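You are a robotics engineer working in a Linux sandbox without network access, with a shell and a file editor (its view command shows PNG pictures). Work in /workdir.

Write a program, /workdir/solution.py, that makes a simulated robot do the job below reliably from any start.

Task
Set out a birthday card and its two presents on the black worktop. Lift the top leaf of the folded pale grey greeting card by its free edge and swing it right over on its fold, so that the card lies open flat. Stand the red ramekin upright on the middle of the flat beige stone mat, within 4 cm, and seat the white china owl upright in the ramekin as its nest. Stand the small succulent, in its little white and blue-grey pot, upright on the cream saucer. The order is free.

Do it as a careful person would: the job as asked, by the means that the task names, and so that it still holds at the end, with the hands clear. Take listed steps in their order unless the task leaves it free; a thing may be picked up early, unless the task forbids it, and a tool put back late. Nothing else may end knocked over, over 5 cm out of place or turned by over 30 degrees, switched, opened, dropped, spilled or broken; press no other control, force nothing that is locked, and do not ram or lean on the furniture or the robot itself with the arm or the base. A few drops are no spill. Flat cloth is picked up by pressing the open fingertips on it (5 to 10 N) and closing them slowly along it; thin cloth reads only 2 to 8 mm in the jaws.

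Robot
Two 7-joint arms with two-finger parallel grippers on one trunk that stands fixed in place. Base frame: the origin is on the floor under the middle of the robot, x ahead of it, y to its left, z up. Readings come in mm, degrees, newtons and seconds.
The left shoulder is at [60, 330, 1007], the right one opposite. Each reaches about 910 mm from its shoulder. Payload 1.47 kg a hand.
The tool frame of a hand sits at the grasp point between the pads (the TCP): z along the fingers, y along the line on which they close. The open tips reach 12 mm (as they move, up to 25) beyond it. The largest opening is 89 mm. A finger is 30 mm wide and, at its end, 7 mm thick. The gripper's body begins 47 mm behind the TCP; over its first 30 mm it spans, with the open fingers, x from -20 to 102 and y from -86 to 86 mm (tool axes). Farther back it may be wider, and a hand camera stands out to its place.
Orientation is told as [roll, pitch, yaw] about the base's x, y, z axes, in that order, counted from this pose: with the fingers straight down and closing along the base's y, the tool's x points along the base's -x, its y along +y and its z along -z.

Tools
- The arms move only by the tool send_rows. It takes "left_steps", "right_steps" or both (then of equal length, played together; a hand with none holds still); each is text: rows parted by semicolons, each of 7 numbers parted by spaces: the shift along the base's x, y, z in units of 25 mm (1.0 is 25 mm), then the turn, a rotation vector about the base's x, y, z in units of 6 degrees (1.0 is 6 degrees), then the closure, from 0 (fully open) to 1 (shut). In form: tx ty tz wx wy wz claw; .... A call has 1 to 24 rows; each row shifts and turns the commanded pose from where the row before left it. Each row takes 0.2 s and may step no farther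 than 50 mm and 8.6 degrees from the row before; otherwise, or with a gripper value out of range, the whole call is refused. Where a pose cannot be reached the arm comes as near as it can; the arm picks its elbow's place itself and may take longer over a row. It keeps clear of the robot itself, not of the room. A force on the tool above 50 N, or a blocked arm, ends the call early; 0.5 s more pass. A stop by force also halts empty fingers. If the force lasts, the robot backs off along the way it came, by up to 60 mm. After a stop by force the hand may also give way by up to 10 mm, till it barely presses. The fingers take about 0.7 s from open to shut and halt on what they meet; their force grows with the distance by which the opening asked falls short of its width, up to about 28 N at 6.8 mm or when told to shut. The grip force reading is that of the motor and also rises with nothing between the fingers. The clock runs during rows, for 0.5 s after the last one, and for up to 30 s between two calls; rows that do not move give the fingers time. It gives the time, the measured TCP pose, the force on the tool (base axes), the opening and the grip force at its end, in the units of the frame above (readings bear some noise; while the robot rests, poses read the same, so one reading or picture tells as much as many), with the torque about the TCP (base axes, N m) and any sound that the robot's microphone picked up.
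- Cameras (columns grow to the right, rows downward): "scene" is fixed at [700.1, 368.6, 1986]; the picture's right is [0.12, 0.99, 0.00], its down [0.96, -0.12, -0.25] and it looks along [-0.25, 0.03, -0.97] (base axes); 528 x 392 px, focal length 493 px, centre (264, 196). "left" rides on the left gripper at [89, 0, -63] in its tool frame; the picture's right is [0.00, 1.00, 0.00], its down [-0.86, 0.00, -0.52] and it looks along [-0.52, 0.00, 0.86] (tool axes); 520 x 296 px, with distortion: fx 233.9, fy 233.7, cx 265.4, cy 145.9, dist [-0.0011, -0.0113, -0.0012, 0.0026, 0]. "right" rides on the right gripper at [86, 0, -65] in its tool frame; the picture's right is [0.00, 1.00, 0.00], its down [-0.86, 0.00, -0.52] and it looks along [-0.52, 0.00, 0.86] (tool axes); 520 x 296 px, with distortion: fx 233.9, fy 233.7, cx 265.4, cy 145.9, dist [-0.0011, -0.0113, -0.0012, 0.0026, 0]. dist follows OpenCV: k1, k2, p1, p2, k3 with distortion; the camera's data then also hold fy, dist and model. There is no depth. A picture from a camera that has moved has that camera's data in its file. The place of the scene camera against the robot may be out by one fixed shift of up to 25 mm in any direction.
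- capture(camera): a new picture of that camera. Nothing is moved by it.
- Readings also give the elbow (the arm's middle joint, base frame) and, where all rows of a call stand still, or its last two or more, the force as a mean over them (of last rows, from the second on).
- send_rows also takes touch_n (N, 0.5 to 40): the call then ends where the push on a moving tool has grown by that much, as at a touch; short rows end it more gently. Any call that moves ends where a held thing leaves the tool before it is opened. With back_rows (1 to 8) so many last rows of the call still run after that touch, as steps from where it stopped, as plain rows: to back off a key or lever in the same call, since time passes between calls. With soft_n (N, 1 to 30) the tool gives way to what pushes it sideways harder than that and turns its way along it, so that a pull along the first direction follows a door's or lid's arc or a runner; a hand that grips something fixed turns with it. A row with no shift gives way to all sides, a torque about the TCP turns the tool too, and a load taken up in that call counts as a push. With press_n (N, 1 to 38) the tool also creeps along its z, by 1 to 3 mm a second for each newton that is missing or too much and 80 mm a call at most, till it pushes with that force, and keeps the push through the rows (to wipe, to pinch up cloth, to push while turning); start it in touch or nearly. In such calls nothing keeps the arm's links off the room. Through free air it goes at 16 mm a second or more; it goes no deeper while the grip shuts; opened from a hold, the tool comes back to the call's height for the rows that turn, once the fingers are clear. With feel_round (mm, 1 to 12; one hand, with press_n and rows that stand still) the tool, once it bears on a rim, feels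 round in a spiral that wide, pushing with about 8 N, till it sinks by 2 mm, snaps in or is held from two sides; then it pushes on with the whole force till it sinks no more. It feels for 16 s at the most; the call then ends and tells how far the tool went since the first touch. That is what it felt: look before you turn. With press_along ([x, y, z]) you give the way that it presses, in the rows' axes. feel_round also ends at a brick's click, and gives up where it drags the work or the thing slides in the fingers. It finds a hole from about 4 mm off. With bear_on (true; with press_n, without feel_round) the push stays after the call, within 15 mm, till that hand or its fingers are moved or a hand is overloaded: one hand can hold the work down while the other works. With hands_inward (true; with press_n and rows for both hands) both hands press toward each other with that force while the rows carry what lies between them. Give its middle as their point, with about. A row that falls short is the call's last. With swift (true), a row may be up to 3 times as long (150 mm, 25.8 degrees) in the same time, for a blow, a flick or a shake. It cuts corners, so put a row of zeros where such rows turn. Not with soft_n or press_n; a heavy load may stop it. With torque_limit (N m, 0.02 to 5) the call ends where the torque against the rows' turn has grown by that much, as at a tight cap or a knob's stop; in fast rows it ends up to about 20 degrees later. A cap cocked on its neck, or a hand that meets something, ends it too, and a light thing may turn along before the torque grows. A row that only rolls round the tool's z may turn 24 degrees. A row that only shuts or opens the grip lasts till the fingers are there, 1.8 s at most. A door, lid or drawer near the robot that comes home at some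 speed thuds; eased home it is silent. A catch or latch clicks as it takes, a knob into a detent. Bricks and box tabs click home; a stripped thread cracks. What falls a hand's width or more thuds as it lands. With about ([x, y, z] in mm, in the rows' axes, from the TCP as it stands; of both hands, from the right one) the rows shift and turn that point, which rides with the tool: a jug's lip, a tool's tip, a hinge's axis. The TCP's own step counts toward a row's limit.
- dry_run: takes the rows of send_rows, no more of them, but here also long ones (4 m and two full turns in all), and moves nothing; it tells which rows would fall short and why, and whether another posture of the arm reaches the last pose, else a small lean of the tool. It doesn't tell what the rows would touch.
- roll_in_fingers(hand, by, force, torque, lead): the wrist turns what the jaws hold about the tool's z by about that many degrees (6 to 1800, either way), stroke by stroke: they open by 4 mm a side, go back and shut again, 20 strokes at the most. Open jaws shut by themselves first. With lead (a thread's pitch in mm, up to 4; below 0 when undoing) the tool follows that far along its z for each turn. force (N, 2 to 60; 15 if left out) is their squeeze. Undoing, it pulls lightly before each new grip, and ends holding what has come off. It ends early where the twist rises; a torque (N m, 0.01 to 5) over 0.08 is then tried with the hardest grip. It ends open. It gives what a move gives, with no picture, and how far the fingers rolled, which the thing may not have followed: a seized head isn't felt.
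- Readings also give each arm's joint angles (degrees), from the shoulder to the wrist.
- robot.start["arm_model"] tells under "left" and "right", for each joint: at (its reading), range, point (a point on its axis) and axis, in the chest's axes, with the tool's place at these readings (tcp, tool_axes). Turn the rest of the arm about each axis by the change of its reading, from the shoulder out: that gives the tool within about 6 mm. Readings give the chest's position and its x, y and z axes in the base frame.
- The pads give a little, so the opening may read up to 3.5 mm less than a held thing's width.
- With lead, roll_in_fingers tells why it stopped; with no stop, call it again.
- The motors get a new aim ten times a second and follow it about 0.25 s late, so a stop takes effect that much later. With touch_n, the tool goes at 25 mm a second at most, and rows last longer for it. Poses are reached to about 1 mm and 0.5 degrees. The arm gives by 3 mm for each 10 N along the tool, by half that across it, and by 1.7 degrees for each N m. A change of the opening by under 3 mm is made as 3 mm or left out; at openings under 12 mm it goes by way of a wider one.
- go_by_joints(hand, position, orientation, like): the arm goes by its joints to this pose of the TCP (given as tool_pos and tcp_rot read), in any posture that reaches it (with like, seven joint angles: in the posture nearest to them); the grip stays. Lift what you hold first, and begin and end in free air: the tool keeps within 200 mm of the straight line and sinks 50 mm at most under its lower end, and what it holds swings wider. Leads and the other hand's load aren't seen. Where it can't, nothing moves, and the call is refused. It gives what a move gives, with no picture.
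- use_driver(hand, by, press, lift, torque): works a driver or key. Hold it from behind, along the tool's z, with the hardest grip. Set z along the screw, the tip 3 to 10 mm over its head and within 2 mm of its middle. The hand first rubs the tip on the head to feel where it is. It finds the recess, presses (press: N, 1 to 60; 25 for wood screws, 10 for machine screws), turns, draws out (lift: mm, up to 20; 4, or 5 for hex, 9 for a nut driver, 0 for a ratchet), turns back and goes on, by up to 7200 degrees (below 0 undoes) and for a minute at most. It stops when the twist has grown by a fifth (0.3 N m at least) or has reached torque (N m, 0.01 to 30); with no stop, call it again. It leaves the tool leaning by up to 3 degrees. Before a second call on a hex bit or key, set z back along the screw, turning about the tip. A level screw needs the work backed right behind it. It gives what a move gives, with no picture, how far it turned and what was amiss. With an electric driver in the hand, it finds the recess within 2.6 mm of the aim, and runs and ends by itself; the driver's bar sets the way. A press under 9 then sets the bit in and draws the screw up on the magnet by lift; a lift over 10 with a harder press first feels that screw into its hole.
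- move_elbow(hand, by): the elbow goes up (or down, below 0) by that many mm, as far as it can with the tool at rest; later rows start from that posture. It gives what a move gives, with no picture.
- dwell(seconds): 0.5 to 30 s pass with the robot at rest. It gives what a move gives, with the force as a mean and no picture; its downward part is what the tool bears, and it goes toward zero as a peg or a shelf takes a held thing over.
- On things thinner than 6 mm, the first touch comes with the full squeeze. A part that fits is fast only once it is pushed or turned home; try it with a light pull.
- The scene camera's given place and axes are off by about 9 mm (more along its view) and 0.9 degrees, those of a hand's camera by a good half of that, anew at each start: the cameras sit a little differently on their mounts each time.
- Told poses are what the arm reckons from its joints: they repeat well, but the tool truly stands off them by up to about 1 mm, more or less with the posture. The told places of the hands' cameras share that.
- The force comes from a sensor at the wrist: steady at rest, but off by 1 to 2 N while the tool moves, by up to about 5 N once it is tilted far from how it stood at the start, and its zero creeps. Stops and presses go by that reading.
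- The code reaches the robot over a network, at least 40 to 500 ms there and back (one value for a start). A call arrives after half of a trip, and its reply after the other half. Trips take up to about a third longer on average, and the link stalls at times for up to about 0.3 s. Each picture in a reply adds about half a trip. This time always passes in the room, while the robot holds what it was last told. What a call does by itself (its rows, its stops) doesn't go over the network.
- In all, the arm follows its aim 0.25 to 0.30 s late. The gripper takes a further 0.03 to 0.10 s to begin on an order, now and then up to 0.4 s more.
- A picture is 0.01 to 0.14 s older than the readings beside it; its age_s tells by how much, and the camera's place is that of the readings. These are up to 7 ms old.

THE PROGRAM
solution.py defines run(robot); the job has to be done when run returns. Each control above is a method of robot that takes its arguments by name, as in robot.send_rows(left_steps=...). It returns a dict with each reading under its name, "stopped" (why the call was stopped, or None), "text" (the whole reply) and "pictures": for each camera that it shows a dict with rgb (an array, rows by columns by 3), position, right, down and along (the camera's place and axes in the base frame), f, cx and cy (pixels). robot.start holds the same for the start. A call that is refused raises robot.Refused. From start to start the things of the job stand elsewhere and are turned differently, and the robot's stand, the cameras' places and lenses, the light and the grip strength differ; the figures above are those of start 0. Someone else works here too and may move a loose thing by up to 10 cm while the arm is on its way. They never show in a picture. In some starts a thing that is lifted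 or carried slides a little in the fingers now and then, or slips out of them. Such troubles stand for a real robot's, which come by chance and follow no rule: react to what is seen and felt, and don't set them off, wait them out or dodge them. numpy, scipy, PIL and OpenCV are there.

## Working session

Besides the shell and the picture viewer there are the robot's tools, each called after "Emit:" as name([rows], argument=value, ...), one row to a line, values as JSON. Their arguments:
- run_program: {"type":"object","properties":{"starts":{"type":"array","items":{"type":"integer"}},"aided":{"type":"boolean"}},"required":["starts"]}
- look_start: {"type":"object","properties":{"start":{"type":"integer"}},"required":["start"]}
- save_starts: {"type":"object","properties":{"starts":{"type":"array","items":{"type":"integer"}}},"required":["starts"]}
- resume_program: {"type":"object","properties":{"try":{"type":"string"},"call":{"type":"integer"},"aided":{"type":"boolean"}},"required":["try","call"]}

Start 0 reads:
t: 0.0
left_tool_pos: [354.8, 533.6, 1146.0]
left_tcp_rot: [0.0, 0.0, 0.0]
left_force: [0.0, 0.0, 0.0]
left_torque: [0.0, 0.0, 0.0]
left_grip_width: 88.8
left_gripper_force: 0.0
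left_joint angles: [-57.9, -22.4, 17.3, 108.3, 6.5, 93.1, 138.6]
left_elbow: [39.0, 267.0, 1297.1]
right_tool_pos: [319.2, 28.2, 1185.1]
right_tcp_rot: [0.0, 0.0, 0.0]
right_force: [0.0, 0.0, 0.0]
right_torque: [0.0, 0.0, 0.0]
right_grip_width: 88.8
right_gripper_force: 0.0
right_joint angles: [49.1, -2.5, 4.8, 83.5, 0.2, 98.9, -126.0]
right_elbow: [82.8, -297.1, 1301.9]
chest position: [0.1, 0.0, 1006.9]
chest axes: [[1.0, -0.0002, 0.0], [0.0002, 1.0, 0.0], [0.0, 0.0, 1.0]]
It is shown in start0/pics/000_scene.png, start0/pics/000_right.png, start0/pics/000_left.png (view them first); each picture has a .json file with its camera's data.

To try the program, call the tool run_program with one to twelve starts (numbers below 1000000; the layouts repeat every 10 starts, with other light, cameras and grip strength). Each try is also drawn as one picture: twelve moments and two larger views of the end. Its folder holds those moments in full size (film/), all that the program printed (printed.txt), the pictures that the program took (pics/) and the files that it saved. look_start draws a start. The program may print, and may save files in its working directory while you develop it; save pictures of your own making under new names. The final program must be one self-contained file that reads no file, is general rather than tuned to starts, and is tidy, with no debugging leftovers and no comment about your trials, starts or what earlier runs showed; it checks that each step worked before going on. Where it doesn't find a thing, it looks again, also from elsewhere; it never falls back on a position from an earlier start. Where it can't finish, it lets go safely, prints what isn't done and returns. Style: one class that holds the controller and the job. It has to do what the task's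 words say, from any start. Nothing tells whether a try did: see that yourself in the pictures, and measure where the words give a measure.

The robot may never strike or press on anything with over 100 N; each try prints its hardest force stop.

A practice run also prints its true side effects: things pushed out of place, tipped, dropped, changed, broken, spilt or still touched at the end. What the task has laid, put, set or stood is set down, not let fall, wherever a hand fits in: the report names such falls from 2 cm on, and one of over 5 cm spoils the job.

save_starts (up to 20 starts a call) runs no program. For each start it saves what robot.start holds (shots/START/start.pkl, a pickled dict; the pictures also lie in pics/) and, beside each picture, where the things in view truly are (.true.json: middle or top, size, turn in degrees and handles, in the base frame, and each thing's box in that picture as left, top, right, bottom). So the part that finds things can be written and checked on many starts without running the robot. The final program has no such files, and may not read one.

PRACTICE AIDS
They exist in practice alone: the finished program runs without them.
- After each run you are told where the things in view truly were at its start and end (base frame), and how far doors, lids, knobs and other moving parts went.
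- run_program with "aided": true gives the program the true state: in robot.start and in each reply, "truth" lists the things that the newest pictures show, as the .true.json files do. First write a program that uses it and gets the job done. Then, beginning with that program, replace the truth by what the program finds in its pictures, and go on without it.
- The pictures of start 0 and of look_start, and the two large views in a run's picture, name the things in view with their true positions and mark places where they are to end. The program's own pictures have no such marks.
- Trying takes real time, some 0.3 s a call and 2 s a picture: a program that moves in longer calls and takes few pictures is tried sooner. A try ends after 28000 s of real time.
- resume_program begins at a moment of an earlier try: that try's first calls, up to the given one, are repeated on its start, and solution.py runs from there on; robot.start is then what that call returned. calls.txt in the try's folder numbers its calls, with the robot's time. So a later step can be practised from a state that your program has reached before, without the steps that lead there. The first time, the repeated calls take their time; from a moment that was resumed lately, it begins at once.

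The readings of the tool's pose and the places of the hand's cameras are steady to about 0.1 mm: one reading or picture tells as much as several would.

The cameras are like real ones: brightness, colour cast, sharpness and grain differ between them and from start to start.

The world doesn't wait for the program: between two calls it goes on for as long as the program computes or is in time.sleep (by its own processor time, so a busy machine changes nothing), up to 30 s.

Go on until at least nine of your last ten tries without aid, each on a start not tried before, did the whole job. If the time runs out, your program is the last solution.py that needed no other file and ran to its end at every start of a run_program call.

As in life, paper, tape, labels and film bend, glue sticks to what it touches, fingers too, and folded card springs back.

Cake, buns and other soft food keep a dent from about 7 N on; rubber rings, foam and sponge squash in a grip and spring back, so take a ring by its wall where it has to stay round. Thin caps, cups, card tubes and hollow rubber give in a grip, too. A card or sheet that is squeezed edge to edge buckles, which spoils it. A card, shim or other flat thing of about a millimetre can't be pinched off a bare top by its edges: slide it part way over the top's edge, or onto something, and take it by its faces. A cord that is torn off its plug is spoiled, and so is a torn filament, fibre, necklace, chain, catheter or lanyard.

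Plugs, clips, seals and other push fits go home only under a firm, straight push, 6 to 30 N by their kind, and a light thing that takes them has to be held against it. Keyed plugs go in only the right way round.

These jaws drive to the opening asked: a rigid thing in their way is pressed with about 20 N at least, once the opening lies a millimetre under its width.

```bash
cd /workdir; ls -laR . | head -50; cat start0/pics/*.json; nproc; free -g; python3 -c "import sys; print(sys.version)"; pip list 2>/dev/null
```

```text
.:
total 16
drwxr-xr-x  4 agent agent 4096 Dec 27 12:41 .
drwxr-xr-x 22 root  root  4096 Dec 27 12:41 ..
drwxr-xr-x  2 agent agent 4096 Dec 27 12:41 pics
drwxr-xr-x  3 agent agent 4096 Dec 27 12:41 start0

./pics:
total 8
drwxr-xr-x 2 agent agent 4096 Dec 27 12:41 .
drwxr-xr-x 4 agent agent 4096 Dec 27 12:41 ..

./start0:
total 12
drwxr-xr-x 3 agent agent 4096 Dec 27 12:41 .
drwxr-xr-x 4 agent agent 4096 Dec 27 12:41 ..
drwxr-xr-x 2 agent agent 4096 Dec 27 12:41 pics

./start0/pics:
total 852
drwxr-xr-x 2 agent agent   4096 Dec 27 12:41 .
drwxr-xr-x 3 agent agent   4096 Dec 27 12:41 ..
-rw-r--r-- 1 agent agent    275 Jan  1  1970 000_left.json
-rw-r--r-- 1 agent agent 244888 Jan  1  1970 000_left.png
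-rw-r--r-- 1 agent agent    271 Jan  1  1970 000_right.json
-rw-r--r-- 1 agent agent 248684 Jan  1  1970 000_right.png
-rw-r--r-- 1 agent agent    195 Jan  1  1970 000_scene.json
-rw-r--r-- 1 agent agent 355997 Jan  1  1970 000_scene.png
{"position": [266.4, 534.2, 1208.3], "right": [-0.0001, 1.0, -0.0014], "down": [0.8553, 0.0008, 0.5182], "along": [0.5182, -0.0011, -0.8553], "f": 233.9, "cx": 265.4, "cy": 145.9, "fy": 233.7, "dist": [-0.0011, -0.0113, -0.0012, 0.0026, 0], "model": "radial", "age_s": 0.018}{"position": [232.6, 27.6, 1249.3], "right": [0.0009, 1.0, -0.0016], "down": [0.8554, 0.0001, 0.518], "along": [0.518, -0.0018, -0.8554], "f": 233.9, "cx": 265.4, "cy": 145.9, "fy": 233.7, "dist": [-0.0011, -0.0113, -0.0012, 0.0026, 0], "model": "radial", "age_s": 0.045}{"position": [700.1, 368.6, 1986.0], "right": [0.1223, 0.9925, 0.0], "down": [0.9616, -0.1185, -0.2475], "along": [-0.2456, 0.0303, -0.9689], "f": 492.8, "cx": 264.0, "cy": 196.0, "age_s": 0.028}2
               total        used        free      shared  buff/cache   available
Mem:               3           0           3           0           0           3
Swap:              0           0           0
3.13.15 (main, Aug  5 2026, 12:25:43) [GCC 15.3.0]
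```

View /workdir/start0/pics/000_scene.png

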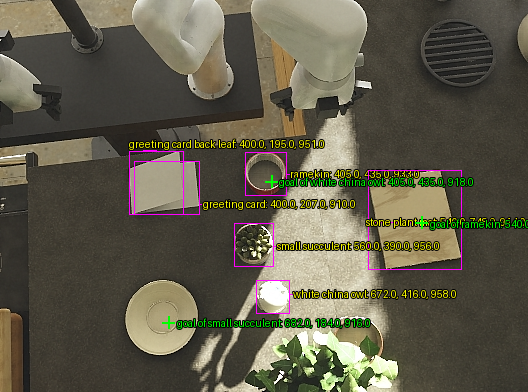

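View /workdir/start0/pics/000_right.png

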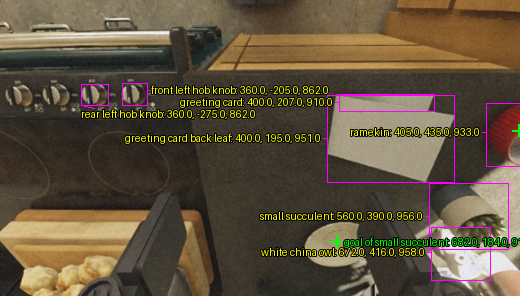

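View /workdir/start0/pics/000_left.png

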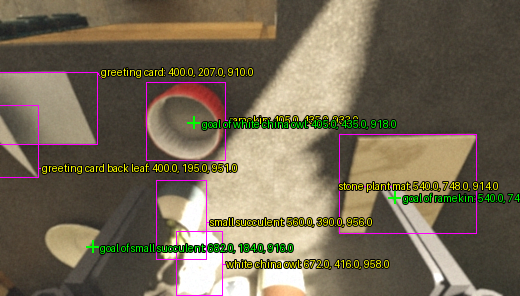

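Emit:
save_starts(starts=[0,1,2,3,4,5,6,7,8,9,10,11,12,13,14,15,16,17,18,19])

```text
shots/0: start.pkl, pics/000_scene.true.json, pics/000_right.true.json, pics/000_left.true.json
shots/1: start.pkl, pics/000_scene.true.json, pics/000_right.true.json, pics/000_left.true.json
shots/2: start.pkl, pics/000_scene.true.json, pics/000_right.true.json, pics/000_left.true.json
shots/3: start.pkl, pics/000_scene.true.json, pics/000_right.true.json, pics/000_left.true.json
shots/4: start.pkl, pics/000_scene.true.json, pics/000_right.true.json, pics/000_left.true.json
shots/5: start.pkl, pics/000_scene.true.json, pics/000_right.true.json, pics/000_left.true.json
shots/6: start.pkl, pics/000_scene.true.json, pics/000_right.true.json, pics/000_left.true.json
shots/7: start.pkl, pics/000_scene.true.json, pics/000_right.true.json, pics/000_left.true.json
shots/8: start.pkl, pics/000_scene.true.json, pics/000_right.true.json, pics/000_left.true.json
shots/9: start.pkl, pics/000_scene.true.json, pics/000_right.true.json, pics/000_left.true.json
shots/10: start.pkl, pics/000_scene.true.json, pics/000_right.true.json, pics/000_left.true.json
shots/11: start.pkl, pics/000_scene.true.json, pics/000_right.true.json, pics/000_left.true.json
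shots/12: start.pkl, pics/000_scene.true.json, pics/000_right.true.json, pics/000_left.true.json
shots/13: start.pkl, pics/000_scene.true.json, pics/000_right.true.json, pics/000_left.true.json
shots/14: start.pkl, pics/000_scene.true.json, pics/000_right.true.json, pics/000_left.true.json
shots/15: start.pkl, pics/000_scene.true.json, pics/000_right.true.json, pics/000_left.true.json
shots/16: start.pkl, pics/000_scene.true.json, pics/000_right.true.json, pics/000_left.true.json
shots/17: start.pkl, pics/000_scene.true.json, pics/000_right.true.json, pics/000_left.true.json
shots/18: start.pkl, pics/000_scene.true.json, pics/000_right.true.json, pics/000_left.true.json
shots/19: start.pkl, pics/000_scene.true.json, pics/000_right.true.json, pics/000_left.true.json
```

```bash
cd /workdir; ls -R shots/0; cat shots/0/pics/000_scene.true.json; python3 -c "
import pickle
d=pickle.load(open('shots/0/start.pkl','rb'))
for k,v in d.items():
    if k=='pictures':
        for c,p in v.items():
            print(c,{a:(b if a!='rgb' else b.shape) for a,b in p.items()})
    else: print(k,':',v)
"; python3 -c "
import cv2, numpy, scipy; print(cv2.__version__, numpy.__version__, scipy.__version__)
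try:
    import matplotlib; print('mpl')
except Exception as e: print(e)
try:
    import sklearn; print('sk')
except Exception as e: print(e)
try:
    import torch; print('torch')
except Exception as e: print(e)
"; which gcc g++ cc
```

```text
shots/0:
pics
start.pkl

shots/0/pics:
000_left.json
000_left.png
000_left.true.json
000_right.json
000_right.png
000_right.true.json
000_scene.json
000_scene.png
000_scene.true.json
{"time_s": 0.0, "things": [{"name": "greeting card back leaf", "centre": [400.0, 195.0, 951.0], "moves": "turns", "axis": [1.0, 0.0, 0.0], "pivot": [400.0, 133.0, 911.0], "now": 31.9, "shut_open": [0.0, 180.0], "box": [129, 151, 183, 214]}, {"name": "ramekin", "centre": [405.0, 435.0, 933.0], "size": [90.0, 88.0, 46.0], "yaw": 44.0, "tilt": 0, "foot_top_z": [910.0, 956.0], "box": [245, 152, 286, 195]}, {"name": "stone plant mat", "centre": [540.0, 748.0, 914.0], "size": [200.0, 165.0, 8.0], "yaw": 1.0, "tilt": 0, "foot_top_z": [910.0, 918.0], "box": [368, 170, 461, 269]}, {"name": "white china owl", "centre": [672.0, 416.0, 958.0], "size": [62.0, 62.0, 96.0], "yaw": -82.0, "tilt": 0, "foot_top_z": [910.0, 1006.0], "box": [256, 280, 289, 313]}, {"name": "ramekin", "top": [405.0, 435.0, 918.0], "size": [58.0, 58.0], "yaw": 44.0}, {"name": "small succulent", "centre": [560.0, 390.0, 956.0], "size": [78.0, 78.0, 93.0], "yaw": -124.0, "tilt": 0, "foot_top_z": [910.0, 1003.0], "box": [234, 223, 273, 266]}, {"name": "saucer", "top": [682.0, 184.0, 916.0], "size": [70.0, 70.0], "yaw": 166.0}, {"name": "greeting card", "centre": [400.0, 207.0, 910.0], "size": [105.0, 17.0, 147.0], "yaw": 0.0, "tilt": 96, "foot_top_z": [894.0, 927.0], "box": [134, 161, 199, 214]}, {"name": "front left hob knob", "centre": [360.0, -205.0, 862.0], "handles": [[358.0, -205.0, 865.0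]], "moves": "turns", "axis": [-0.31, 0.0, 0.95], "pivot": [363.0, -205.0, 850.0], "now": 0.0, "shut_open": [0.0, -270.0]}, {"name": "rear left hob knob", "centre": [360.0, -275.0, 862.0], "handles": [[358.0, -275.0, 865.0]], "moves": "turns", "axis": [-0.31, 0.0, 0.95], "pivot": [363.0, -275.0, 850.0], "now": 0.0, "shut_open": [0.0, -270.0]}]}stopped : None
text : t: 0.0
left_tool_pos: [354.8, 533.6, 1146.0]
left_tcp_rot: [0.0, 0.0, 0.0]
left_force: [0.0, 0.0, 0.0]
left_torque: [0.0, 0.0, 0.0]
left_grip_width: 88.8
left_gripper_force: 0.0
left_joint angles: [-57.9, -22.4, 17.3, 108.3, 6.5, 93.1, 138.6]
left_elbow: [39.0, 267.0, 1297.1]
right_tool_pos: [319.2, 28.2, 1185.1]
right_tcp_rot: [0.0, 0.0, 0.0]
right_force: [0.0, 0.0, 0.0]
right_torque: [0.0, 0.0, 0.0]
right_grip_width: 88.8
right_gripper_force: 0.0
right_joint angles: [49.1, -2.5, 4.8, 83.5, 0.2, 98.9, -126.0]
right_elbow: [82.8, -297.1, 1301.9]
chest position: [0.1, 0.0, 1006.9]
chest axes: [[1.0, -0.0002, 0.0], [0.0002, 1.0, 0.0], [0.0, 0.0, 1.0]]
t : 0.0
left_tool_pos : [354.8, 533.6, 1146.0]
left_tcp_rot : [0.0, 0.0, 0.0]
left_force : [0.0, 0.0, 0.0]
left_torque : [0.0, 0.0, 0.0]
left_grip_width : 88.8
left_gripper_force : 0.0
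left_joint angles : [-57.9, -22.4, 17.3, 108.3, 6.5, 93.1, 138.6]
left_elbow : [39.0, 267.0, 1297.1]
right_tool_pos : [319.2, 28.2, 1185.1]
right_tcp_rot : [0.0, 0.0, 0.0]
right_force : [0.0, 0.0, 0.0]
right_torque : [0.0, 0.0, 0.0]
right_grip_width : 88.8
right_gripper_force : 0.0
right_joint angles : [49.1, -2.5, 4.8, 83.5, 0.2, 98.9, -126.0]
right_elbow : [82.8, -297.1, 1301.9]
chest position : [0.1, 0.0, 1006.9]
chest axes : [[1.0, -0.0002, 0.0], [0.0002, 1.0, 0.0], [0.0, 0.0, 1.0]]
scene {'position': array([ 700.1,  368.6, 1986. ]), 'right': array([0.1223, 0.9925, 0.    ]), 'down': array([ 0.9616, -0.1185, -0.2475]), 'along': array([-0.2456,  0.0303, -0.9689]), 'f': 492.8, 'cx': 264.0, 'cy': 196.0, 'age_s': 0.028, 'rgb': (392, 528, 3)}
right {'position': array([ 232.6,   27.6, 1249.3]), 'right': array([ 9.0e-04,  1.0e+00, -1.6e-03]), 'down': array([8.554e-01, 1.000e-04, 5.180e-01]), 'along': array([ 0.518 , -0.0018, -0.8554]), 'f': 233.9, 'cx': 265.4, 'cy': 145.9, 'fy': 233.7, 'dist': array([-0.0011, -0.0113, -0.0012,  0.0026,  0.    ]), 'model': 'radial', 'age_s': 0.045, 'rgb': (296, 520, 3)}
left {'position': array([ 266.4,  534.2, 1208.3]), 'right': array([-1.0e-04,  1.0e+00, -1.4e-03]), 'down': array([8.553e-01, 8.000e-04, 5.182e-01]), 'along': array([ 0.5182, -0.0011, -0.8553]), 'f': 233.9, 'cx': 265.4, 'cy': 145.9, 'fy': 233.7, 'dist': array([-0.0011, -0.0113, -0.0012,  0.0026,  0.    ]), 'model': 'radial', 'age_s': 0.018, 'rgb': (296, 520, 3)}
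arm_model : {'left': {'at': [-57.9, -22.35, 17.33, 108.26, 6.51, 93.14, 138.56], 'range': [[-175.0, 175.0], [-116.0, 118.0], [-175.0, 175.0], [-3.0, 181.0], [-175.0, 175.0], [-95.0, 178.0], [-175.0, 175.0]], 'point': [[60.0, 330.0, 0.0], [60.0, 330.0, 0.0], [0.8, 235.6, 271.0], [38.7, 266.6, 290.0], [297.7, 483.5, 385.7], [297.7, 483.5, 385.7], [354.7, 533.8, 288.8]], 'axis': [[0.0, 0.0, -1.0], [-0.8471, 0.5314, 0.0], [0.2021, 0.3221, -0.9249], [-0.6622, 0.7407, 0.1133], [-0.7485, -0.6608, -0.0549], [-0.6618, 0.7497, 0.0001], [-0.0001, -0.0003, 1.0]], 'slides': [False, False, False, False, False, False, False], 'tcp': [354.7, 533.9, 139.0], 'tool_axes': [[-1.0, 0.0001, -0.0001], [0.0001, 1.0, 0.0003], [0.0001, 0.0003, -1.0]]}, 'right': {'at': [49.12, -2.48, 4.79, 83.53, 0.21, 98.92, -126.03], 'range': [[-175.0, 175.0], [-116.0, 118.0], [-175.0, 175.0], [-3.0, 181.0], [-175.0, 175.0], [-95.0, 178.0], [-175.0, 175.0]], 'point': [[60.0, -330.0, 0.0], [60.0, -330.0, 0.0], [51.7, -339.6, 292.7], [82.6, -297.2, 295.0], [274.5, -33.2, 424.7], [274.5, -33.2, 424.7], [319.3, 28.2, 327.7]], 'axis': [[0.0, 0.0, 1.0], [-0.756, 0.6545, 0.0], [-0.0283, -0.0326, 0.9991], [-0.808, 0.5892, -0.0036], [0.5816, 0.7985, 0.1553], [-0.8083, 0.5888, 0.0], [0.0001, 0.0001, -1.0]], 'slides': [False, False, False, False, False, False, False], 'tcp': [319.3, 28.2, 177.9], 'tool_axes': [[-1.0, 0.0007, -0.0001], [0.0006, 1.0, 0.0001], [0.0001, 0.0001, -1.0]]}}
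4.12.0 2.3.5 1.16.1
No module named 'matplotlib'
No module named 'sklearn'
No module named 'torch'which: no gcc in (/usr/local/sbin:/usr/local/bin:/usr/sbin:/usr/bin:/sbin:/bin)
which: no g++ in (/usr/local/sbin:/usr/local/bin:/usr/sbin:/usr/bin:/sbin:/bin)
which: no cc in (/usr/local/sbin:/usr/local/bin:/usr/sbin:/usr/bin:/sbin:/bin)
```

```bash
cd /workdir; mkdir -p tools view; cat > tools/mont.py <<'E'
import sys, cv2, numpy as np
def mont(ims, cols, scale=1.0, labels=None):
    h=max(i.shape[0] for i in ims); w=max(i.shape[1] for i in ims)
    rows=(len(ims)+cols-1)//cols
    H=int(h*scale);W=int(w*scale)
    out=np.zeros((rows*H,cols*W,3),np.uint8)
    for k,i in enumerate(ims):
        j=cv2.resize(i,(int(i.shape[1]*scale),int(i.shape[0]*scale)),interpolation=cv2.INTER_CUBIC if scale>1 else cv2.INTER_AREA)
        if labels: cv2.putText(j,str(labels[k]),(3,14),0,0.5,(0,255,255),1)
        out[k//cols*H:k//cols*H+j.shape[0],k%cols*W:k%cols*W+j.shape[1]]=j
    return out
if __name__=='__main__':
    out,cols,scale=sys.argv[1],int(sys.argv[2]),float(sys.argv[3])
    fs=sys.argv[4:]
    cv2.imwrite(out,mont([cv2.imread(f) for f in fs],cols,scale,['/'.join(f.split('/')[-3::2]) for f in fs]))
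E
python3 tools/mont.py view/a.png 3 1 shots/{0,1,2,3,4,5,6,7,8}/pics/000_scene.png
python3 tools/mont.py view/b.png 3 1 shots/{9,10,11,12,13,14,15,16,17}/pics/000_scene.png
python3 - <<'E'
import json,pickle
for s in range(20):
    d=pickle.load(open(f'shots/{s}/start.pkl','rb'))
    print('==',s,d['left_tool_pos'],d['right_tool_pos'],d['left_tcp_rot'],d['chest position'],d['pictures']['scene']['position'],d['pictures']['scene']['f'],d['pictures']['scene']['rgb'].shape,d['pictures']['left']['f'],d['pictures']['left']['rgb'].shape)
    if s>11: continue
    for t in json.load(open(f'shots/{s}/pics/000_scene.true.json'))['things']:
        if 'knob' in t['name']: continue
        print('   ',{k:v for k,v in t.items() if k not in('box','moves','shut_open')})
E
```

```text
== 0 [354.8, 533.6, 1146.0] [319.2, 28.2, 1185.1] [0.0, 0.0, 0.0] [0.1, 0.0, 1006.9] [ 700.1  368.6 1986. ] 492.8 (392, 528, 3) 233.9 (296, 520, 3)
    {'name': 'greeting card back leaf', 'centre': [400.0, 195.0, 951.0], 'axis': [1.0, 0.0, 0.0], 'pivot': [400.0, 133.0, 911.0], 'now': 31.9}
    {'name': 'ramekin', 'centre': [405.0, 435.0, 933.0], 'size': [90.0, 88.0, 46.0], 'yaw': 44.0, 'tilt': 0, 'foot_top_z': [910.0, 956.0]}
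    {'name': 'stone plant mat', 'centre': [540.0, 748.0, 914.0], 'size': [200.0, 165.0, 8.0], 'yaw': 1.0, 'tilt': 0, 'foot_top_z': [910.0, 918.0]}
    {'name': 'white china owl', 'centre': [672.0, 416.0, 958.0], 'size': [62.0, 62.0, 96.0], 'yaw': -82.0, 'tilt': 0, 'foot_top_z': [910.0, 1006.0]}
    {'name': 'ramekin', 'top': [405.0, 435.0, 918.0], 'size': [58.0, 58.0], 'yaw': 44.0}
    {'name': 'small succulent', 'centre': [560.0, 390.0, 956.0], 'size': [78.0, 78.0, 93.0], 'yaw': -124.0, 'tilt': 0, 'foot_top_z': [910.0, 1003.0]}
    {'name': 'saucer', 'top': [682.0, 184.0, 916.0], 'size': [70.0, 70.0], 'yaw': 166.0}
    {'name': 'greeting card', 'centre': [400.0, 207.0, 910.0], 'size': [105.0, 17.0, 147.0], 'yaw': 0.0, 'tilt': 96, 'foot_top_z': [894.0, 927.0]}
== 1 [270.6, 283.2, 1236.0] [318.2, 34.1, 1165.0] [0.1, 0.0, -0.1] [-0.1, 0.1, 1007.0] [ 784.9  541.9 2257.2] 538.5 (392, 528, 3) 233.9 (296, 520, 3)
    {'name': 'greeting card back leaf', 'centre': [400.0, 145.0, 951.0], 'axis': [1.0, 0.0, 0.0], 'pivot': [400.0, 83.0, 911.0], 'now': 31.9}
    {'name': 'ramekin', 'centre': [398.0, 358.0, 933.0], 'size': [90.0, 88.0, 46.0], 'yaw': 103.0, 'tilt': 0, 'foot_top_z': [910.0, 956.0]}
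    {'name': 'stone plant mat', 'centre': [532.0, 660.0, 914.0], 'size': [200.0, 165.0, 8.0], 'yaw': -159.0, 'tilt': 0, 'foot_top_z': [910.0, 918.0]}
    {'name': 'white china owl', 'centre': [533.0, 457.0, 958.0], 'size': [62.0, 62.0, 96.0], 'yaw': -88.0, 'tilt': 0, 'foot_top_z': [910.0, 1006.0]}
    {'name': 'ramekin', 'top': [398.0, 358.0, 918.0], 'size': [58.0, 58.0], 'yaw': 103.0}
    {'name': 'small succulent', 'centre': [544.0, 308.0, 956.0], 'size': [78.0, 78.0, 93.0], 'yaw': -143.0, 'tilt': 0, 'foot_top_z': [910.0, 1003.0]}
    {'name': 'saucer', 'top': [617.0, -29.0, 916.0], 'size': [70.0, 70.0], 'yaw': 58.0}
    {'name': 'greeting card', 'centre': [400.0, 157.0, 910.0], 'size': [105.0, 17.0, 147.0], 'yaw': 0.0, 'tilt': 96, 'foot_top_z': [894.0, 927.0]}
    {'name': 'saucer', 'centre': [617.0, -29.0, 920.0], 'size': [150.0, 148.0, 20.0], 'yaw': 58.0, 'tilt': 0, 'foot_top_z': [910.0, 930.0]}
== 2 [318.2, 400.1, 1218.5] [390.3, 33.5, 1111.5] [-0.1, 0.0, 0.0] [-0.0, -0.0, 1007.0] [ 632.5  597.3 2002.2] 331.7 (392, 528, 3) 233.9 (296, 520, 3)
    {'name': 'greeting card back leaf', 'centre': [400.0, 145.0, 951.0], 'axis': [1.0, 0.0, 0.0], 'pivot': [400.0, 83.0, 911.0], 'now': 31.9}
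    {'name': 'ramekin', 'centre': [476.0, 407.0, 933.0], 'size': [90.0, 88.0, 46.0], 'yaw': -150.0, 'tilt': 0, 'foot_top_z': [910.0, 956.0]}
    {'name': 'stone plant mat', 'centre': [552.0, 748.0, 914.0], 'size': [200.0, 165.0, 8.0], 'yaw': 148.0, 'tilt': 0, 'foot_top_z': [910.0, 918.0]}
    {'name': 'white china owl', 'centre': [613.0, 456.0, 958.0], 'size': [62.0, 62.0, 96.0], 'yaw': -79.0, 'tilt': 0, 'foot_top_z': [910.0, 1006.0]}
    {'name': 'ramekin', 'top': [476.0, 407.0, 918.0], 'size': [58.0, 58.0], 'yaw': -150.0}
    {'name': 'small succulent', 'centre': [636.0, 343.0, 956.0], 'size': [78.0, 78.0, 93.0], 'yaw': -139.0, 'tilt': 0, 'foot_top_z': [910.0, 1003.0]}
    {'name': 'saucer', 'top': [649.0, 63.0, 916.0], 'size': [70.0, 70.0], 'yaw': 18.0}
    {'name': 'greeting card', 'centre': [400.0, 157.0, 910.0], 'size': [105.0, 17.0, 147.0], 'yaw': 0.0, 'tilt': 96, 'foot_top_z': [894.0, 927.0]}
    {'name': 'saucer', 'centre': [649.0, 63.0, 920.0], 'size': [150.0, 148.0, 20.0], 'yaw': 18.0, 'tilt': 0, 'foot_top_z': [910.0, 930.0]}
    {'name': 'left unit top drawer', 'centre': [555.0, 192.0, 764.0], 'handles': [[349.0, 192.0, 842.0]], 'axis': [-1.0, 0.0, 0.0], 'now': 0.0}
== 3 [310.7, 342.8, 1196.0] [327.1, -330.3, 1196.3] [0.0, 0.0, 0.0] [-0.2, 0.0, 1006.9] [ 511.7   64.  2043. ] 410.8 (392, 528, 3) 233.9 (296, 520, 3)
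    {'name': 'greeting card back leaf', 'centre': [350.0, 145.0, 951.0], 'axis': [1.0, 0.0, 0.0], 'pivot': [350.0, 83.0, 911.0], 'now': 31.9}
    {'name': 'ramekin', 'centre': [326.0, 316.0, 933.0], 'size': [90.0, 88.0, 46.0], 'yaw': 58.0, 'tilt': 0, 'foot_top_z': [910.0, 956.0]}
    {'name': 'stone plant mat', 'centre': [464.0, 651.0, 914.0], 'size': [200.0, 165.0, 8.0], 'yaw': 103.0, 'tilt': 0, 'foot_top_z': [910.0, 918.0]}
    {'name': 'white china owl', 'centre': [631.0, 456.0, 958.0], 'size': [62.0, 62.0, 96.0], 'yaw': -5.0, 'tilt': 0, 'foot_top_z': [910.0, 1006.0]}
    {'name': 'ramekin', 'top': [326.0, 316.0, 918.0], 'size': [58.0, 58.0], 'yaw': 58.0}
    {'name': 'small succulent', 'centre': [522.0, 316.0, 956.0], 'size': [78.0, 78.0, 93.0], 'yaw': -113.0, 'tilt': 0, 'foot_top_z': [910.0, 1003.0]}
    {'name': 'saucer', 'top': [627.0, -34.0, 916.0], 'size': [70.0, 70.0], 'yaw': -95.0}
    {'name': 'greeting card', 'centre': [350.0, 157.0, 910.0], 'size': [105.0, 17.0, 147.0], 'yaw': 0.0, 'tilt': 96, 'foot_top_z': [894.0, 927.0]}
    {'name': 'scone', 'centre': [638.0, -368.0, 985.0], 'corners': [[673.0, -386.0, 981.0], [640.0, -329.0, 973.0], [604.0, -361.0, 981.0], [638.0, -405.0, 971.0]], 'top_z': 1009.0}
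    {'name': 'scone', 'centre': [679.0, -396.0, 1024.0], 'corners': [[716.0, -391.0, 1016.0], [680.0, -358.0, 1024.0], [641.0, -384.0, 1015.0], [694.0, -431.0, 1023.0]], 'top_z': 1048.0}
    {'name': 'scone', 'centre': [693.0, -433.0, 1064.0], 'corners': [[728.0, -412.0, 1065.0], [671.0, -397.0, 1061.0], [663.0, -465.0, 1062.0], [709.0, -469.0, 1053.0]], 'top_z': 1089.0}
== 4 [312.0, 433.4, 1155.2] [320.5, 5.2, 1203.1] [0.0, 0.0, 0.1] [-0.0, -0.1, 1007.1] [ 710.   628.4 1961.5] 360.3 (392, 528, 3) 233.9 (296, 520, 3)
    {'name': 'greeting card back leaf', 'centre': [400.0, 195.0, 951.0], 'axis': [1.0, 0.0, 0.0], 'pivot': [400.0, 133.0, 911.0], 'now': 31.9}
    {'name': 'ramekin', 'centre': [454.0, 468.0, 933.0], 'size': [90.0, 88.0, 46.0], 'yaw': 129.0, 'tilt': 0, 'foot_top_z': [910.0, 956.0]}
    {'name': 'stone plant mat', 'centre': [570.0, 798.0, 914.0], 'size': [200.0, 165.0, 8.0], 'yaw': 15.0, 'tilt': 0, 'foot_top_z': [910.0, 918.0]}
    {'name': 'white china owl', 'centre': [644.0, 514.0, 958.0], 'size': [62.0, 62.0, 96.0], 'yaw': 93.0, 'tilt': 0, 'foot_top_z': [910.0, 1006.0]}
    {'name': 'ramekin', 'top': [454.0, 468.0, 918.0], 'size': [58.0, 58.0], 'yaw': 129.0}
    {'name': 'small succulent', 'centre': [537.0, 212.0, 956.0], 'size': [78.0, 78.0, 93.0], 'yaw': -53.0, 'tilt': 0, 'foot_top_z': [910.0, 1003.0]}
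    {'name': 'saucer', 'top': [525.0, 13.0, 916.0], 'size': [70.0, 70.0], 'yaw': -11.0}
    {'name': 'greeting card', 'centre': [400.0, 207.0, 910.0], 'size': [105.0, 17.0, 147.0], 'yaw': 0.0, 'tilt': 96, 'foot_top_z': [894.0, 927.0]}
    {'name': 'saucer', 'centre': [525.0, 13.0, 920.0], 'size': [150.0, 148.0, 20.0], 'yaw': -11.0, 'tilt': 0, 'foot_top_z': [910.0, 930.0]}
== 5 [338.2, 433.4, 1238.2] [319.6, 23.6, 1190.7] [0.0, 0.0, 0.0] [0.1, -0.0, 1007.0] [ 351.6  602.5 1961.1] 314.1 (392, 528, 3) 233.9 (296, 520, 3)
    {'name': 'greeting card back leaf', 'centre': [400.0, 245.0, 951.0], 'axis': [1.0, 0.0, 0.0], 'pivot': [400.0, 183.0, 911.0], 'now': 31.9}
    {'name': 'ramekin', 'centre': [426.0, 489.0, 933.0], 'size': [90.0, 88.0, 46.0], 'yaw': -63.0, 'tilt': 0, 'foot_top_z': [910.0, 956.0]}
    {'name': 'stone plant mat', 'centre': [341.0, 723.0, 914.0], 'size': [200.0, 165.0, 8.0], 'yaw': 77.0, 'tilt': 0, 'foot_top_z': [910.0, 918.0]}
    {'name': 'white china owl', 'centre': [616.0, 523.0, 958.0], 'size': [62.0, 62.0, 96.0], 'yaw': -104.0, 'tilt': 0, 'foot_top_z': [910.0, 1006.0]}
    {'name': 'ramekin', 'top': [426.0, 489.0, 918.0], 'size': [58.0, 58.0], 'yaw': -63.0}
    {'name': 'small succulent', 'centre': [669.0, 416.0, 956.0], 'size': [78.0, 78.0, 93.0], 'yaw': -179.0, 'tilt': 0, 'foot_top_z': [910.0, 1003.0]}
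    {'name': 'saucer', 'top': [657.0, 211.0, 916.0], 'size': [70.0, 70.0], 'yaw': -172.0}
    {'name': 'greeting card', 'centre': [400.0, 257.0, 910.0], 'size': [105.0, 17.0, 147.0], 'yaw': 0.0, 'tilt': 96, 'foot_top_z': [894.0, 927.0]}
== 6 [332.4, 398.2, 1162.3] [318.8, 26.7, 1153.6] [0.0, 0.0, 0.0] [0.1, 0.2, 1007.1] [ 373.4  661.4 1926.6] 347.3 (392, 528, 3) 233.9 (296, 520, 3)
    {'name': 'greeting card back leaf', 'centre': [450.0, 195.0, 951.0], 'axis': [1.0, 0.0, 0.0], 'pivot': [450.0, 133.0, 911.0], 'now': 31.9}
    {'name': 'ramekin', 'centre': [433.0, 464.0, 933.0], 'size': [90.0, 88.0, 46.0], 'yaw': -164.0, 'tilt': 0, 'foot_top_z': [910.0, 956.0]}
    {'name': 'stone plant mat', 'centre': [342.0, 651.0, 914.0], 'size': [200.0, 165.0, 8.0], 'yaw': -159.0, 'tilt': 0, 'foot_top_z': [910.0, 918.0]}
    {'name': 'white china owl', 'centre': [558.0, 452.0, 958.0], 'size': [62.0, 62.0, 96.0], 'yaw': 159.0, 'tilt': 0, 'foot_top_z': [910.0, 1006.0]}
    {'name': 'ramekin', 'top': [433.0, 464.0, 918.0], 'size': [58.0, 58.0], 'yaw': -164.0}
    {'name': 'small succulent', 'centre': [704.0, 395.0, 956.0], 'size': [78.0, 78.0, 93.0], 'yaw': 90.0, 'tilt': 0, 'foot_top_z': [910.0, 1003.0]}
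    {'name': 'saucer', 'top': [661.0, 237.0, 916.0], 'size': [70.0, 70.0], 'yaw': 34.0}
    {'name': 'greeting card', 'centre': [450.0, 207.0, 910.0], 'size': [105.0, 17.0, 147.0], 'yaw': 0.0, 'tilt': 96, 'foot_top_z': [894.0, 927.0]}
    {'name': 'saucer', 'centre': [661.0, 237.0, 920.0], 'size': [150.0, 148.0, 20.0], 'yaw': 34.0, 'tilt': 0, 'foot_top_z': [910.0, 930.0]}
== 7 [342.9, 416.5, 1165.6] [318.8, 31.0, 1218.3] [0.0, 0.0, 0.0] [0.1, 0.1, 1007.1] [ 674.7  594.4 1959.8] 448.3 (392, 528, 3) 233.9 (296, 520, 3)
    {'name': 'greeting card back leaf', 'centre': [450.0, 145.0, 951.0], 'axis': [1.0, 0.0, 0.0], 'pivot': [450.0, 83.0, 911.0], 'now': 31.9}
    {'name': 'ramekin', 'centre': [474.0, 419.0, 933.0], 'size': [90.0, 88.0, 46.0], 'yaw': -47.0, 'tilt': 0, 'foot_top_z': [910.0, 956.0]}
    {'name': 'stone plant mat', 'centre': [479.0, 677.0, 914.0], 'size': [200.0, 165.0, 8.0], 'yaw': -150.0, 'tilt': 0, 'foot_top_z': [910.0, 918.0]}
    {'name': 'white china owl', 'centre': [633.0, 412.0, 958.0], 'size': [62.0, 62.0, 96.0], 'yaw': -78.0, 'tilt': 0, 'foot_top_z': [910.0, 1006.0]}
    {'name': 'ramekin', 'top': [474.0, 419.0, 918.0], 'size': [58.0, 58.0], 'yaw': -47.0}
    {'name': 'small succulent', 'centre': [720.0, 246.0, 956.0], 'size': [78.0, 78.0, 93.0], 'yaw': -108.0, 'tilt': 0, 'foot_top_z': [910.0, 1003.0]}
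    {'name': 'saucer', 'top': [643.0, 27.0, 916.0], 'size': [70.0, 70.0], 'yaw': 62.0}
    {'name': 'greeting card', 'centre': [450.0, 157.0, 910.0], 'size': [105.0, 17.0, 147.0], 'yaw': 0.0, 'tilt': 96, 'foot_top_z': [894.0, 927.0]}
    {'name': 'saucer', 'centre': [643.0, 27.0, 920.0], 'size': [150.0, 148.0, 20.0], 'yaw': 62.0, 'tilt': 0, 'foot_top_z': [910.0, 930.0]}
== 8 [335.9, 386.1, 1158.0] [317.6, 43.1, 1145.3] [0.0, -0.1, 0.0] [0.1, -0.1, 1007.1] [ 541.7  486.7 1999.6] 291.3 (392, 528, 3) 233.9 (296, 520, 3)
    {'name': 'greeting card back leaf', 'centre': [400.0, 195.0, 951.0], 'axis': [1.0, 0.0, 0.0], 'pivot': [400.0, 133.0, 911.0], 'now': 31.9}
    {'name': 'ramekin', 'centre': [365.0, 375.0, 933.0], 'size': [90.0, 88.0, 46.0], 'yaw': 75.0, 'tilt': 0, 'foot_top_z': [910.0, 956.0]}
    {'name': 'stone plant mat', 'centre': [604.0, 716.0, 914.0], 'size': [200.0, 165.0, 8.0], 'yaw': -110.0, 'tilt': 0, 'foot_top_z': [910.0, 918.0]}
    {'name': 'white china owl', 'centre': [673.0, 504.0, 958.0], 'size': [62.0, 62.0, 96.0], 'yaw': -85.0, 'tilt': 0, 'foot_top_z': [910.0, 1006.0]}
    {'name': 'ramekin', 'top': [365.0, 375.0, 918.0], 'size': [58.0, 58.0], 'yaw': 75.0}
    {'name': 'small succulent', 'centre': [568.0, 341.0, 956.0], 'size': [78.0, 78.0, 93.0], 'yaw': 21.0, 'tilt': 0, 'foot_top_z': [910.0, 1003.0]}
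    {'name': 'saucer', 'top': [675.0, 107.0, 916.0], 'size': [70.0, 70.0], 'yaw': 39.0}
    {'name': 'greeting card', 'centre': [400.0, 207.0, 910.0], 'size': [105.0, 17.0, 147.0], 'yaw': 0.0, 'tilt': 96, 'foot_top_z': [894.0, 927.0]}
    {'name': 'saucer', 'centre': [675.0, 107.0, 920.0], 'size': [150.0, 148.0, 20.0], 'yaw': 39.0, 'tilt': 0, 'foot_top_z': [910.0, 930.0]}
== 9 [426.8, 501.8, 1161.3] [320.0, 17.0, 1200.4] [0.0, 0.0, -0.1] [-0.0, -0.1, 1007.0] [ 302.1  328.2 2016.2] 321.7 (392, 528, 3) 233.9 (296, 520, 3)
    {'name': 'greeting card back leaf', 'centre': [400.0, 195.0, 951.0], 'axis': [1.0, 0.0, 0.0], 'pivot': [400.0, 133.0, 911.0], 'now': 31.9}
    {'name': 'ramekin', 'centre': [355.0, 439.0, 933.0], 'size': [90.0, 88.0, 46.0], 'yaw': -84.0, 'tilt': 0, 'foot_top_z': [910.0, 956.0]}
    {'name': 'stone plant mat', 'centre': [294.0, 657.0, 914.0], 'size': [200.0, 165.0, 8.0], 'yaw': -134.0, 'tilt': 0, 'foot_top_z': [910.0, 918.0]}
    {'name': 'white china owl', 'centre': [613.0, 461.0, 958.0], 'size': [62.0, 62.0, 96.0], 'yaw': 170.0, 'tilt': 0, 'foot_top_z': [910.0, 1006.0]}
    {'name': 'ramekin', 'top': [355.0, 439.0, 918.0], 'size': [58.0, 58.0], 'yaw': -84.0}
    {'name': 'small succulent', 'centre': [572.0, 194.0, 956.0], 'size': [78.0, 78.0, 93.0], 'yaw': -89.0, 'tilt': 0, 'foot_top_z': [910.0, 1003.0]}
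    {'name': 'saucer', 'top': [533.0, 12.0, 916.0], 'size': [70.0, 70.0], 'yaw': -98.0}
    {'name': 'saucer', 'centre': [533.0, 12.0, 920.0], 'size': [150.0, 148.0, 20.0], 'yaw': -98.0, 'tilt': 0, 'foot_top_z': [910.0, 930.0]}
    {'name': 'greeting card', 'centre': [400.0, 207.0, 910.0], 'size': [105.0, 17.0, 147.0], 'yaw': 0.0, 'tilt': 96, 'foot_top_z': [894.0, 927.0]}
    {'name': 'two-tone candle jar', 'centre': [777.0, 561.0, 965.0], 'size': [94.0, 94.0, 110.0], 'yaw': -90.0, 'tilt': 0, 'foot_top_z': [910.0, 1020.0]}
== 10 [345.6, 412.5, 1176.0] [391.5, 12.5, 1157.2] [0.0, -0.1, 0.1] [-0.2, -0.0, 1007.2] [ 504.3  749.3 1945. ] 328.9 (392, 528, 3) 233.9 (296, 520, 3)
    {'name': 'greeting card back leaf', 'centre': [400.0, 195.0, 951.0], 'axis': [1.0, 0.0, 0.0], 'pivot': [400.0, 133.0, 911.0], 'now': 31.9}
    {'name': 'ramekin', 'centre': [405.0, 435.0, 933.0], 'size': [90.0, 88.0, 46.0], 'yaw': 44.0, 'tilt': 0, 'foot_top_z': [910.0, 956.0]}
    {'name': 'stone plant mat', 'centre': [540.0, 748.0, 914.0], 'size': [200.0, 165.0, 8.0], 'yaw': 1.0, 'tilt': 0, 'foot_top_z': [910.0, 918.0]}
    {'name': 'white china owl', 'centre': [672.0, 416.0, 958.0], 'size': [62.0, 62.0, 96.0], 'yaw': -82.0, 'tilt': 0, 'foot_top_z': [910.0, 1006.0]}
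    {'name': 'ramekin', 'top': [405.0, 435.0, 918.0], 'size': [58.0, 58.0], 'yaw': 44.0}
    {'name': 'small succulent', 'centre': [560.0, 390.0, 956.0], 'size': [78.0, 78.0, 93.0], 'yaw': -124.0, 'tilt': 0, 'foot_top_z': [910.0, 1003.0]}
    {'name': 'saucer', 'top': [682.0, 184.0, 916.0], 'size': [70.0, 70.0], 'yaw': 166.0}
    {'name': 'greeting card', 'centre': [400.0, 207.0, 910.0], 'size': [105.0, 17.0, 147.0], 'yaw': 0.0, 'tilt': 96, 'foot_top_z': [894.0, 927.0]}
    {'name': 'saucer', 'centre': [682.0, 184.0, 920.0], 'size': [150.0, 148.0, 20.0], 'yaw': 166.0, 'tilt': 0, 'foot_top_z': [910.0, 930.0]}
== 11 [330.7, 443.6, 1197.3] [391.9, 1.7, 1166.6] [0.0, 0.0, 0.0] [0.0, 0.0, 1007.0] [ 563.6  386.6 1969.1] 328.5 (392, 528, 3) 233.9 (296, 520, 3)
    {'name': 'greeting card back leaf', 'centre': [400.0, 145.0, 951.0], 'axis': [1.0, 0.0, 0.0], 'pivot': [400.0, 83.0, 911.0], 'now': 31.9}
    {'name': 'ramekin', 'centre': [398.0, 358.0, 933.0], 'size': [90.0, 88.0, 46.0], 'yaw': 103.0, 'tilt': 0, 'foot_top_z': [910.0, 956.0]}
    {'name': 'stone plant mat', 'centre': [532.0, 660.0, 914.0], 'size': [200.0, 165.0, 8.0], 'yaw': -159.0, 'tilt': 0, 'foot_top_z': [910.0, 918.0]}
    {'name': 'white china owl', 'centre': [533.0, 457.0, 958.0], 'size': [62.0, 62.0, 96.0], 'yaw': -88.0, 'tilt': 0, 'foot_top_z': [910.0, 1006.0]}
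    {'name': 'ramekin', 'top': [398.0, 358.0, 918.0], 'size': [58.0, 58.0], 'yaw': 103.0}
    {'name': 'small succulent', 'centre': [544.0, 308.0, 956.0], 'size': [78.0, 78.0, 93.0], 'yaw': -143.0, 'tilt': 0, 'foot_top_z': [910.0, 1003.0]}
    {'name': 'saucer', 'top': [617.0, -29.0, 916.0], 'size': [70.0, 70.0], 'yaw': 58.0}
    {'name': 'greeting card', 'centre': [400.0, 157.0, 910.0], 'size': [105.0, 17.0, 147.0], 'yaw': 0.0, 'tilt': 96, 'foot_top_z': [894.0, 927.0]}
    {'name': 'saucer', 'centre': [617.0, -29.0, 920.0], 'size': [150.0, 148.0, 20.0], 'yaw': 58.0, 'tilt': 0, 'foot_top_z': [910.0, 930.0]}
== 12 [363.4, 420.2, 1180.8] [316.3, 54.6, 1212.5] [0.0, -0.1, 0.0] [0.1, 0.1, 1007.0] [ 665.   512.3 2009.8] 412.0 (392, 528, 3) 233.9 (296, 520, 3)
== 13 [382.0, 422.1, 1144.9] [327.0, -330.1, 1144.5] [0.0, 0.0, 0.0] [-0.2, 0.0, 1007.1] [ 604.9  273.9 2037.7] 467.0 (392, 528, 3) 233.9 (296, 520, 3)
== 14 [250.6, 389.1, 1242.5] [319.2, 27.8, 1152.4] [0.2, -0.1, 0.0] [0.1, -0.1, 1006.9] [ 506.2  359.3 2029.8] 413.6 (392, 528, 3) 233.9 (296, 520, 3)
== 15 [400.2, 524.6, 1171.3] [319.3, 29.9, 1227.7] [0.0, 0.0, -0.1] [-0.2, -0.1, 1007.0] [ 628.5  389.6 1962. ] 457.5 (392, 528, 3) 233.9 (296, 520, 3)
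== 16 [340.2, 519.3, 1147.8] [316.0, 50.7, 1200.6] [0.0, 0.0, 0.0] [0.0, -0.1, 1007.0] [ 644.9  436.7 1956. ] 517.7 (392, 528, 3) 233.9 (296, 520, 3)
== 17 [318.3, 335.7, 1155.1] [315.3, 55.6, 1189.9] [0.0, 0.0, 0.0] [-0.0, -0.1, 1007.2] [ 812.6  535.8 1935.6] 495.9 (392, 528, 3) 233.9 (296, 520, 3)
== 18 [284.8, 432.2, 1225.9] [318.3, 35.8, 1157.0] [-0.1, 0.0, 0.1] [-0.1, -0.0, 1007.0] [ 309.8  294.6 1994.6] 434.3 (392, 528, 3) 233.9 (296, 520, 3)
== 19 [268.6, 285.5, 1233.8] [319.0, 29.1, 1191.3] [0.1, -0.2, 0.1] [0.0, 0.1, 1007.1] [ 482.3  252.2 2009. ] 423.3 (392, 528, 3) 233.9 (296, 520, 3)
```

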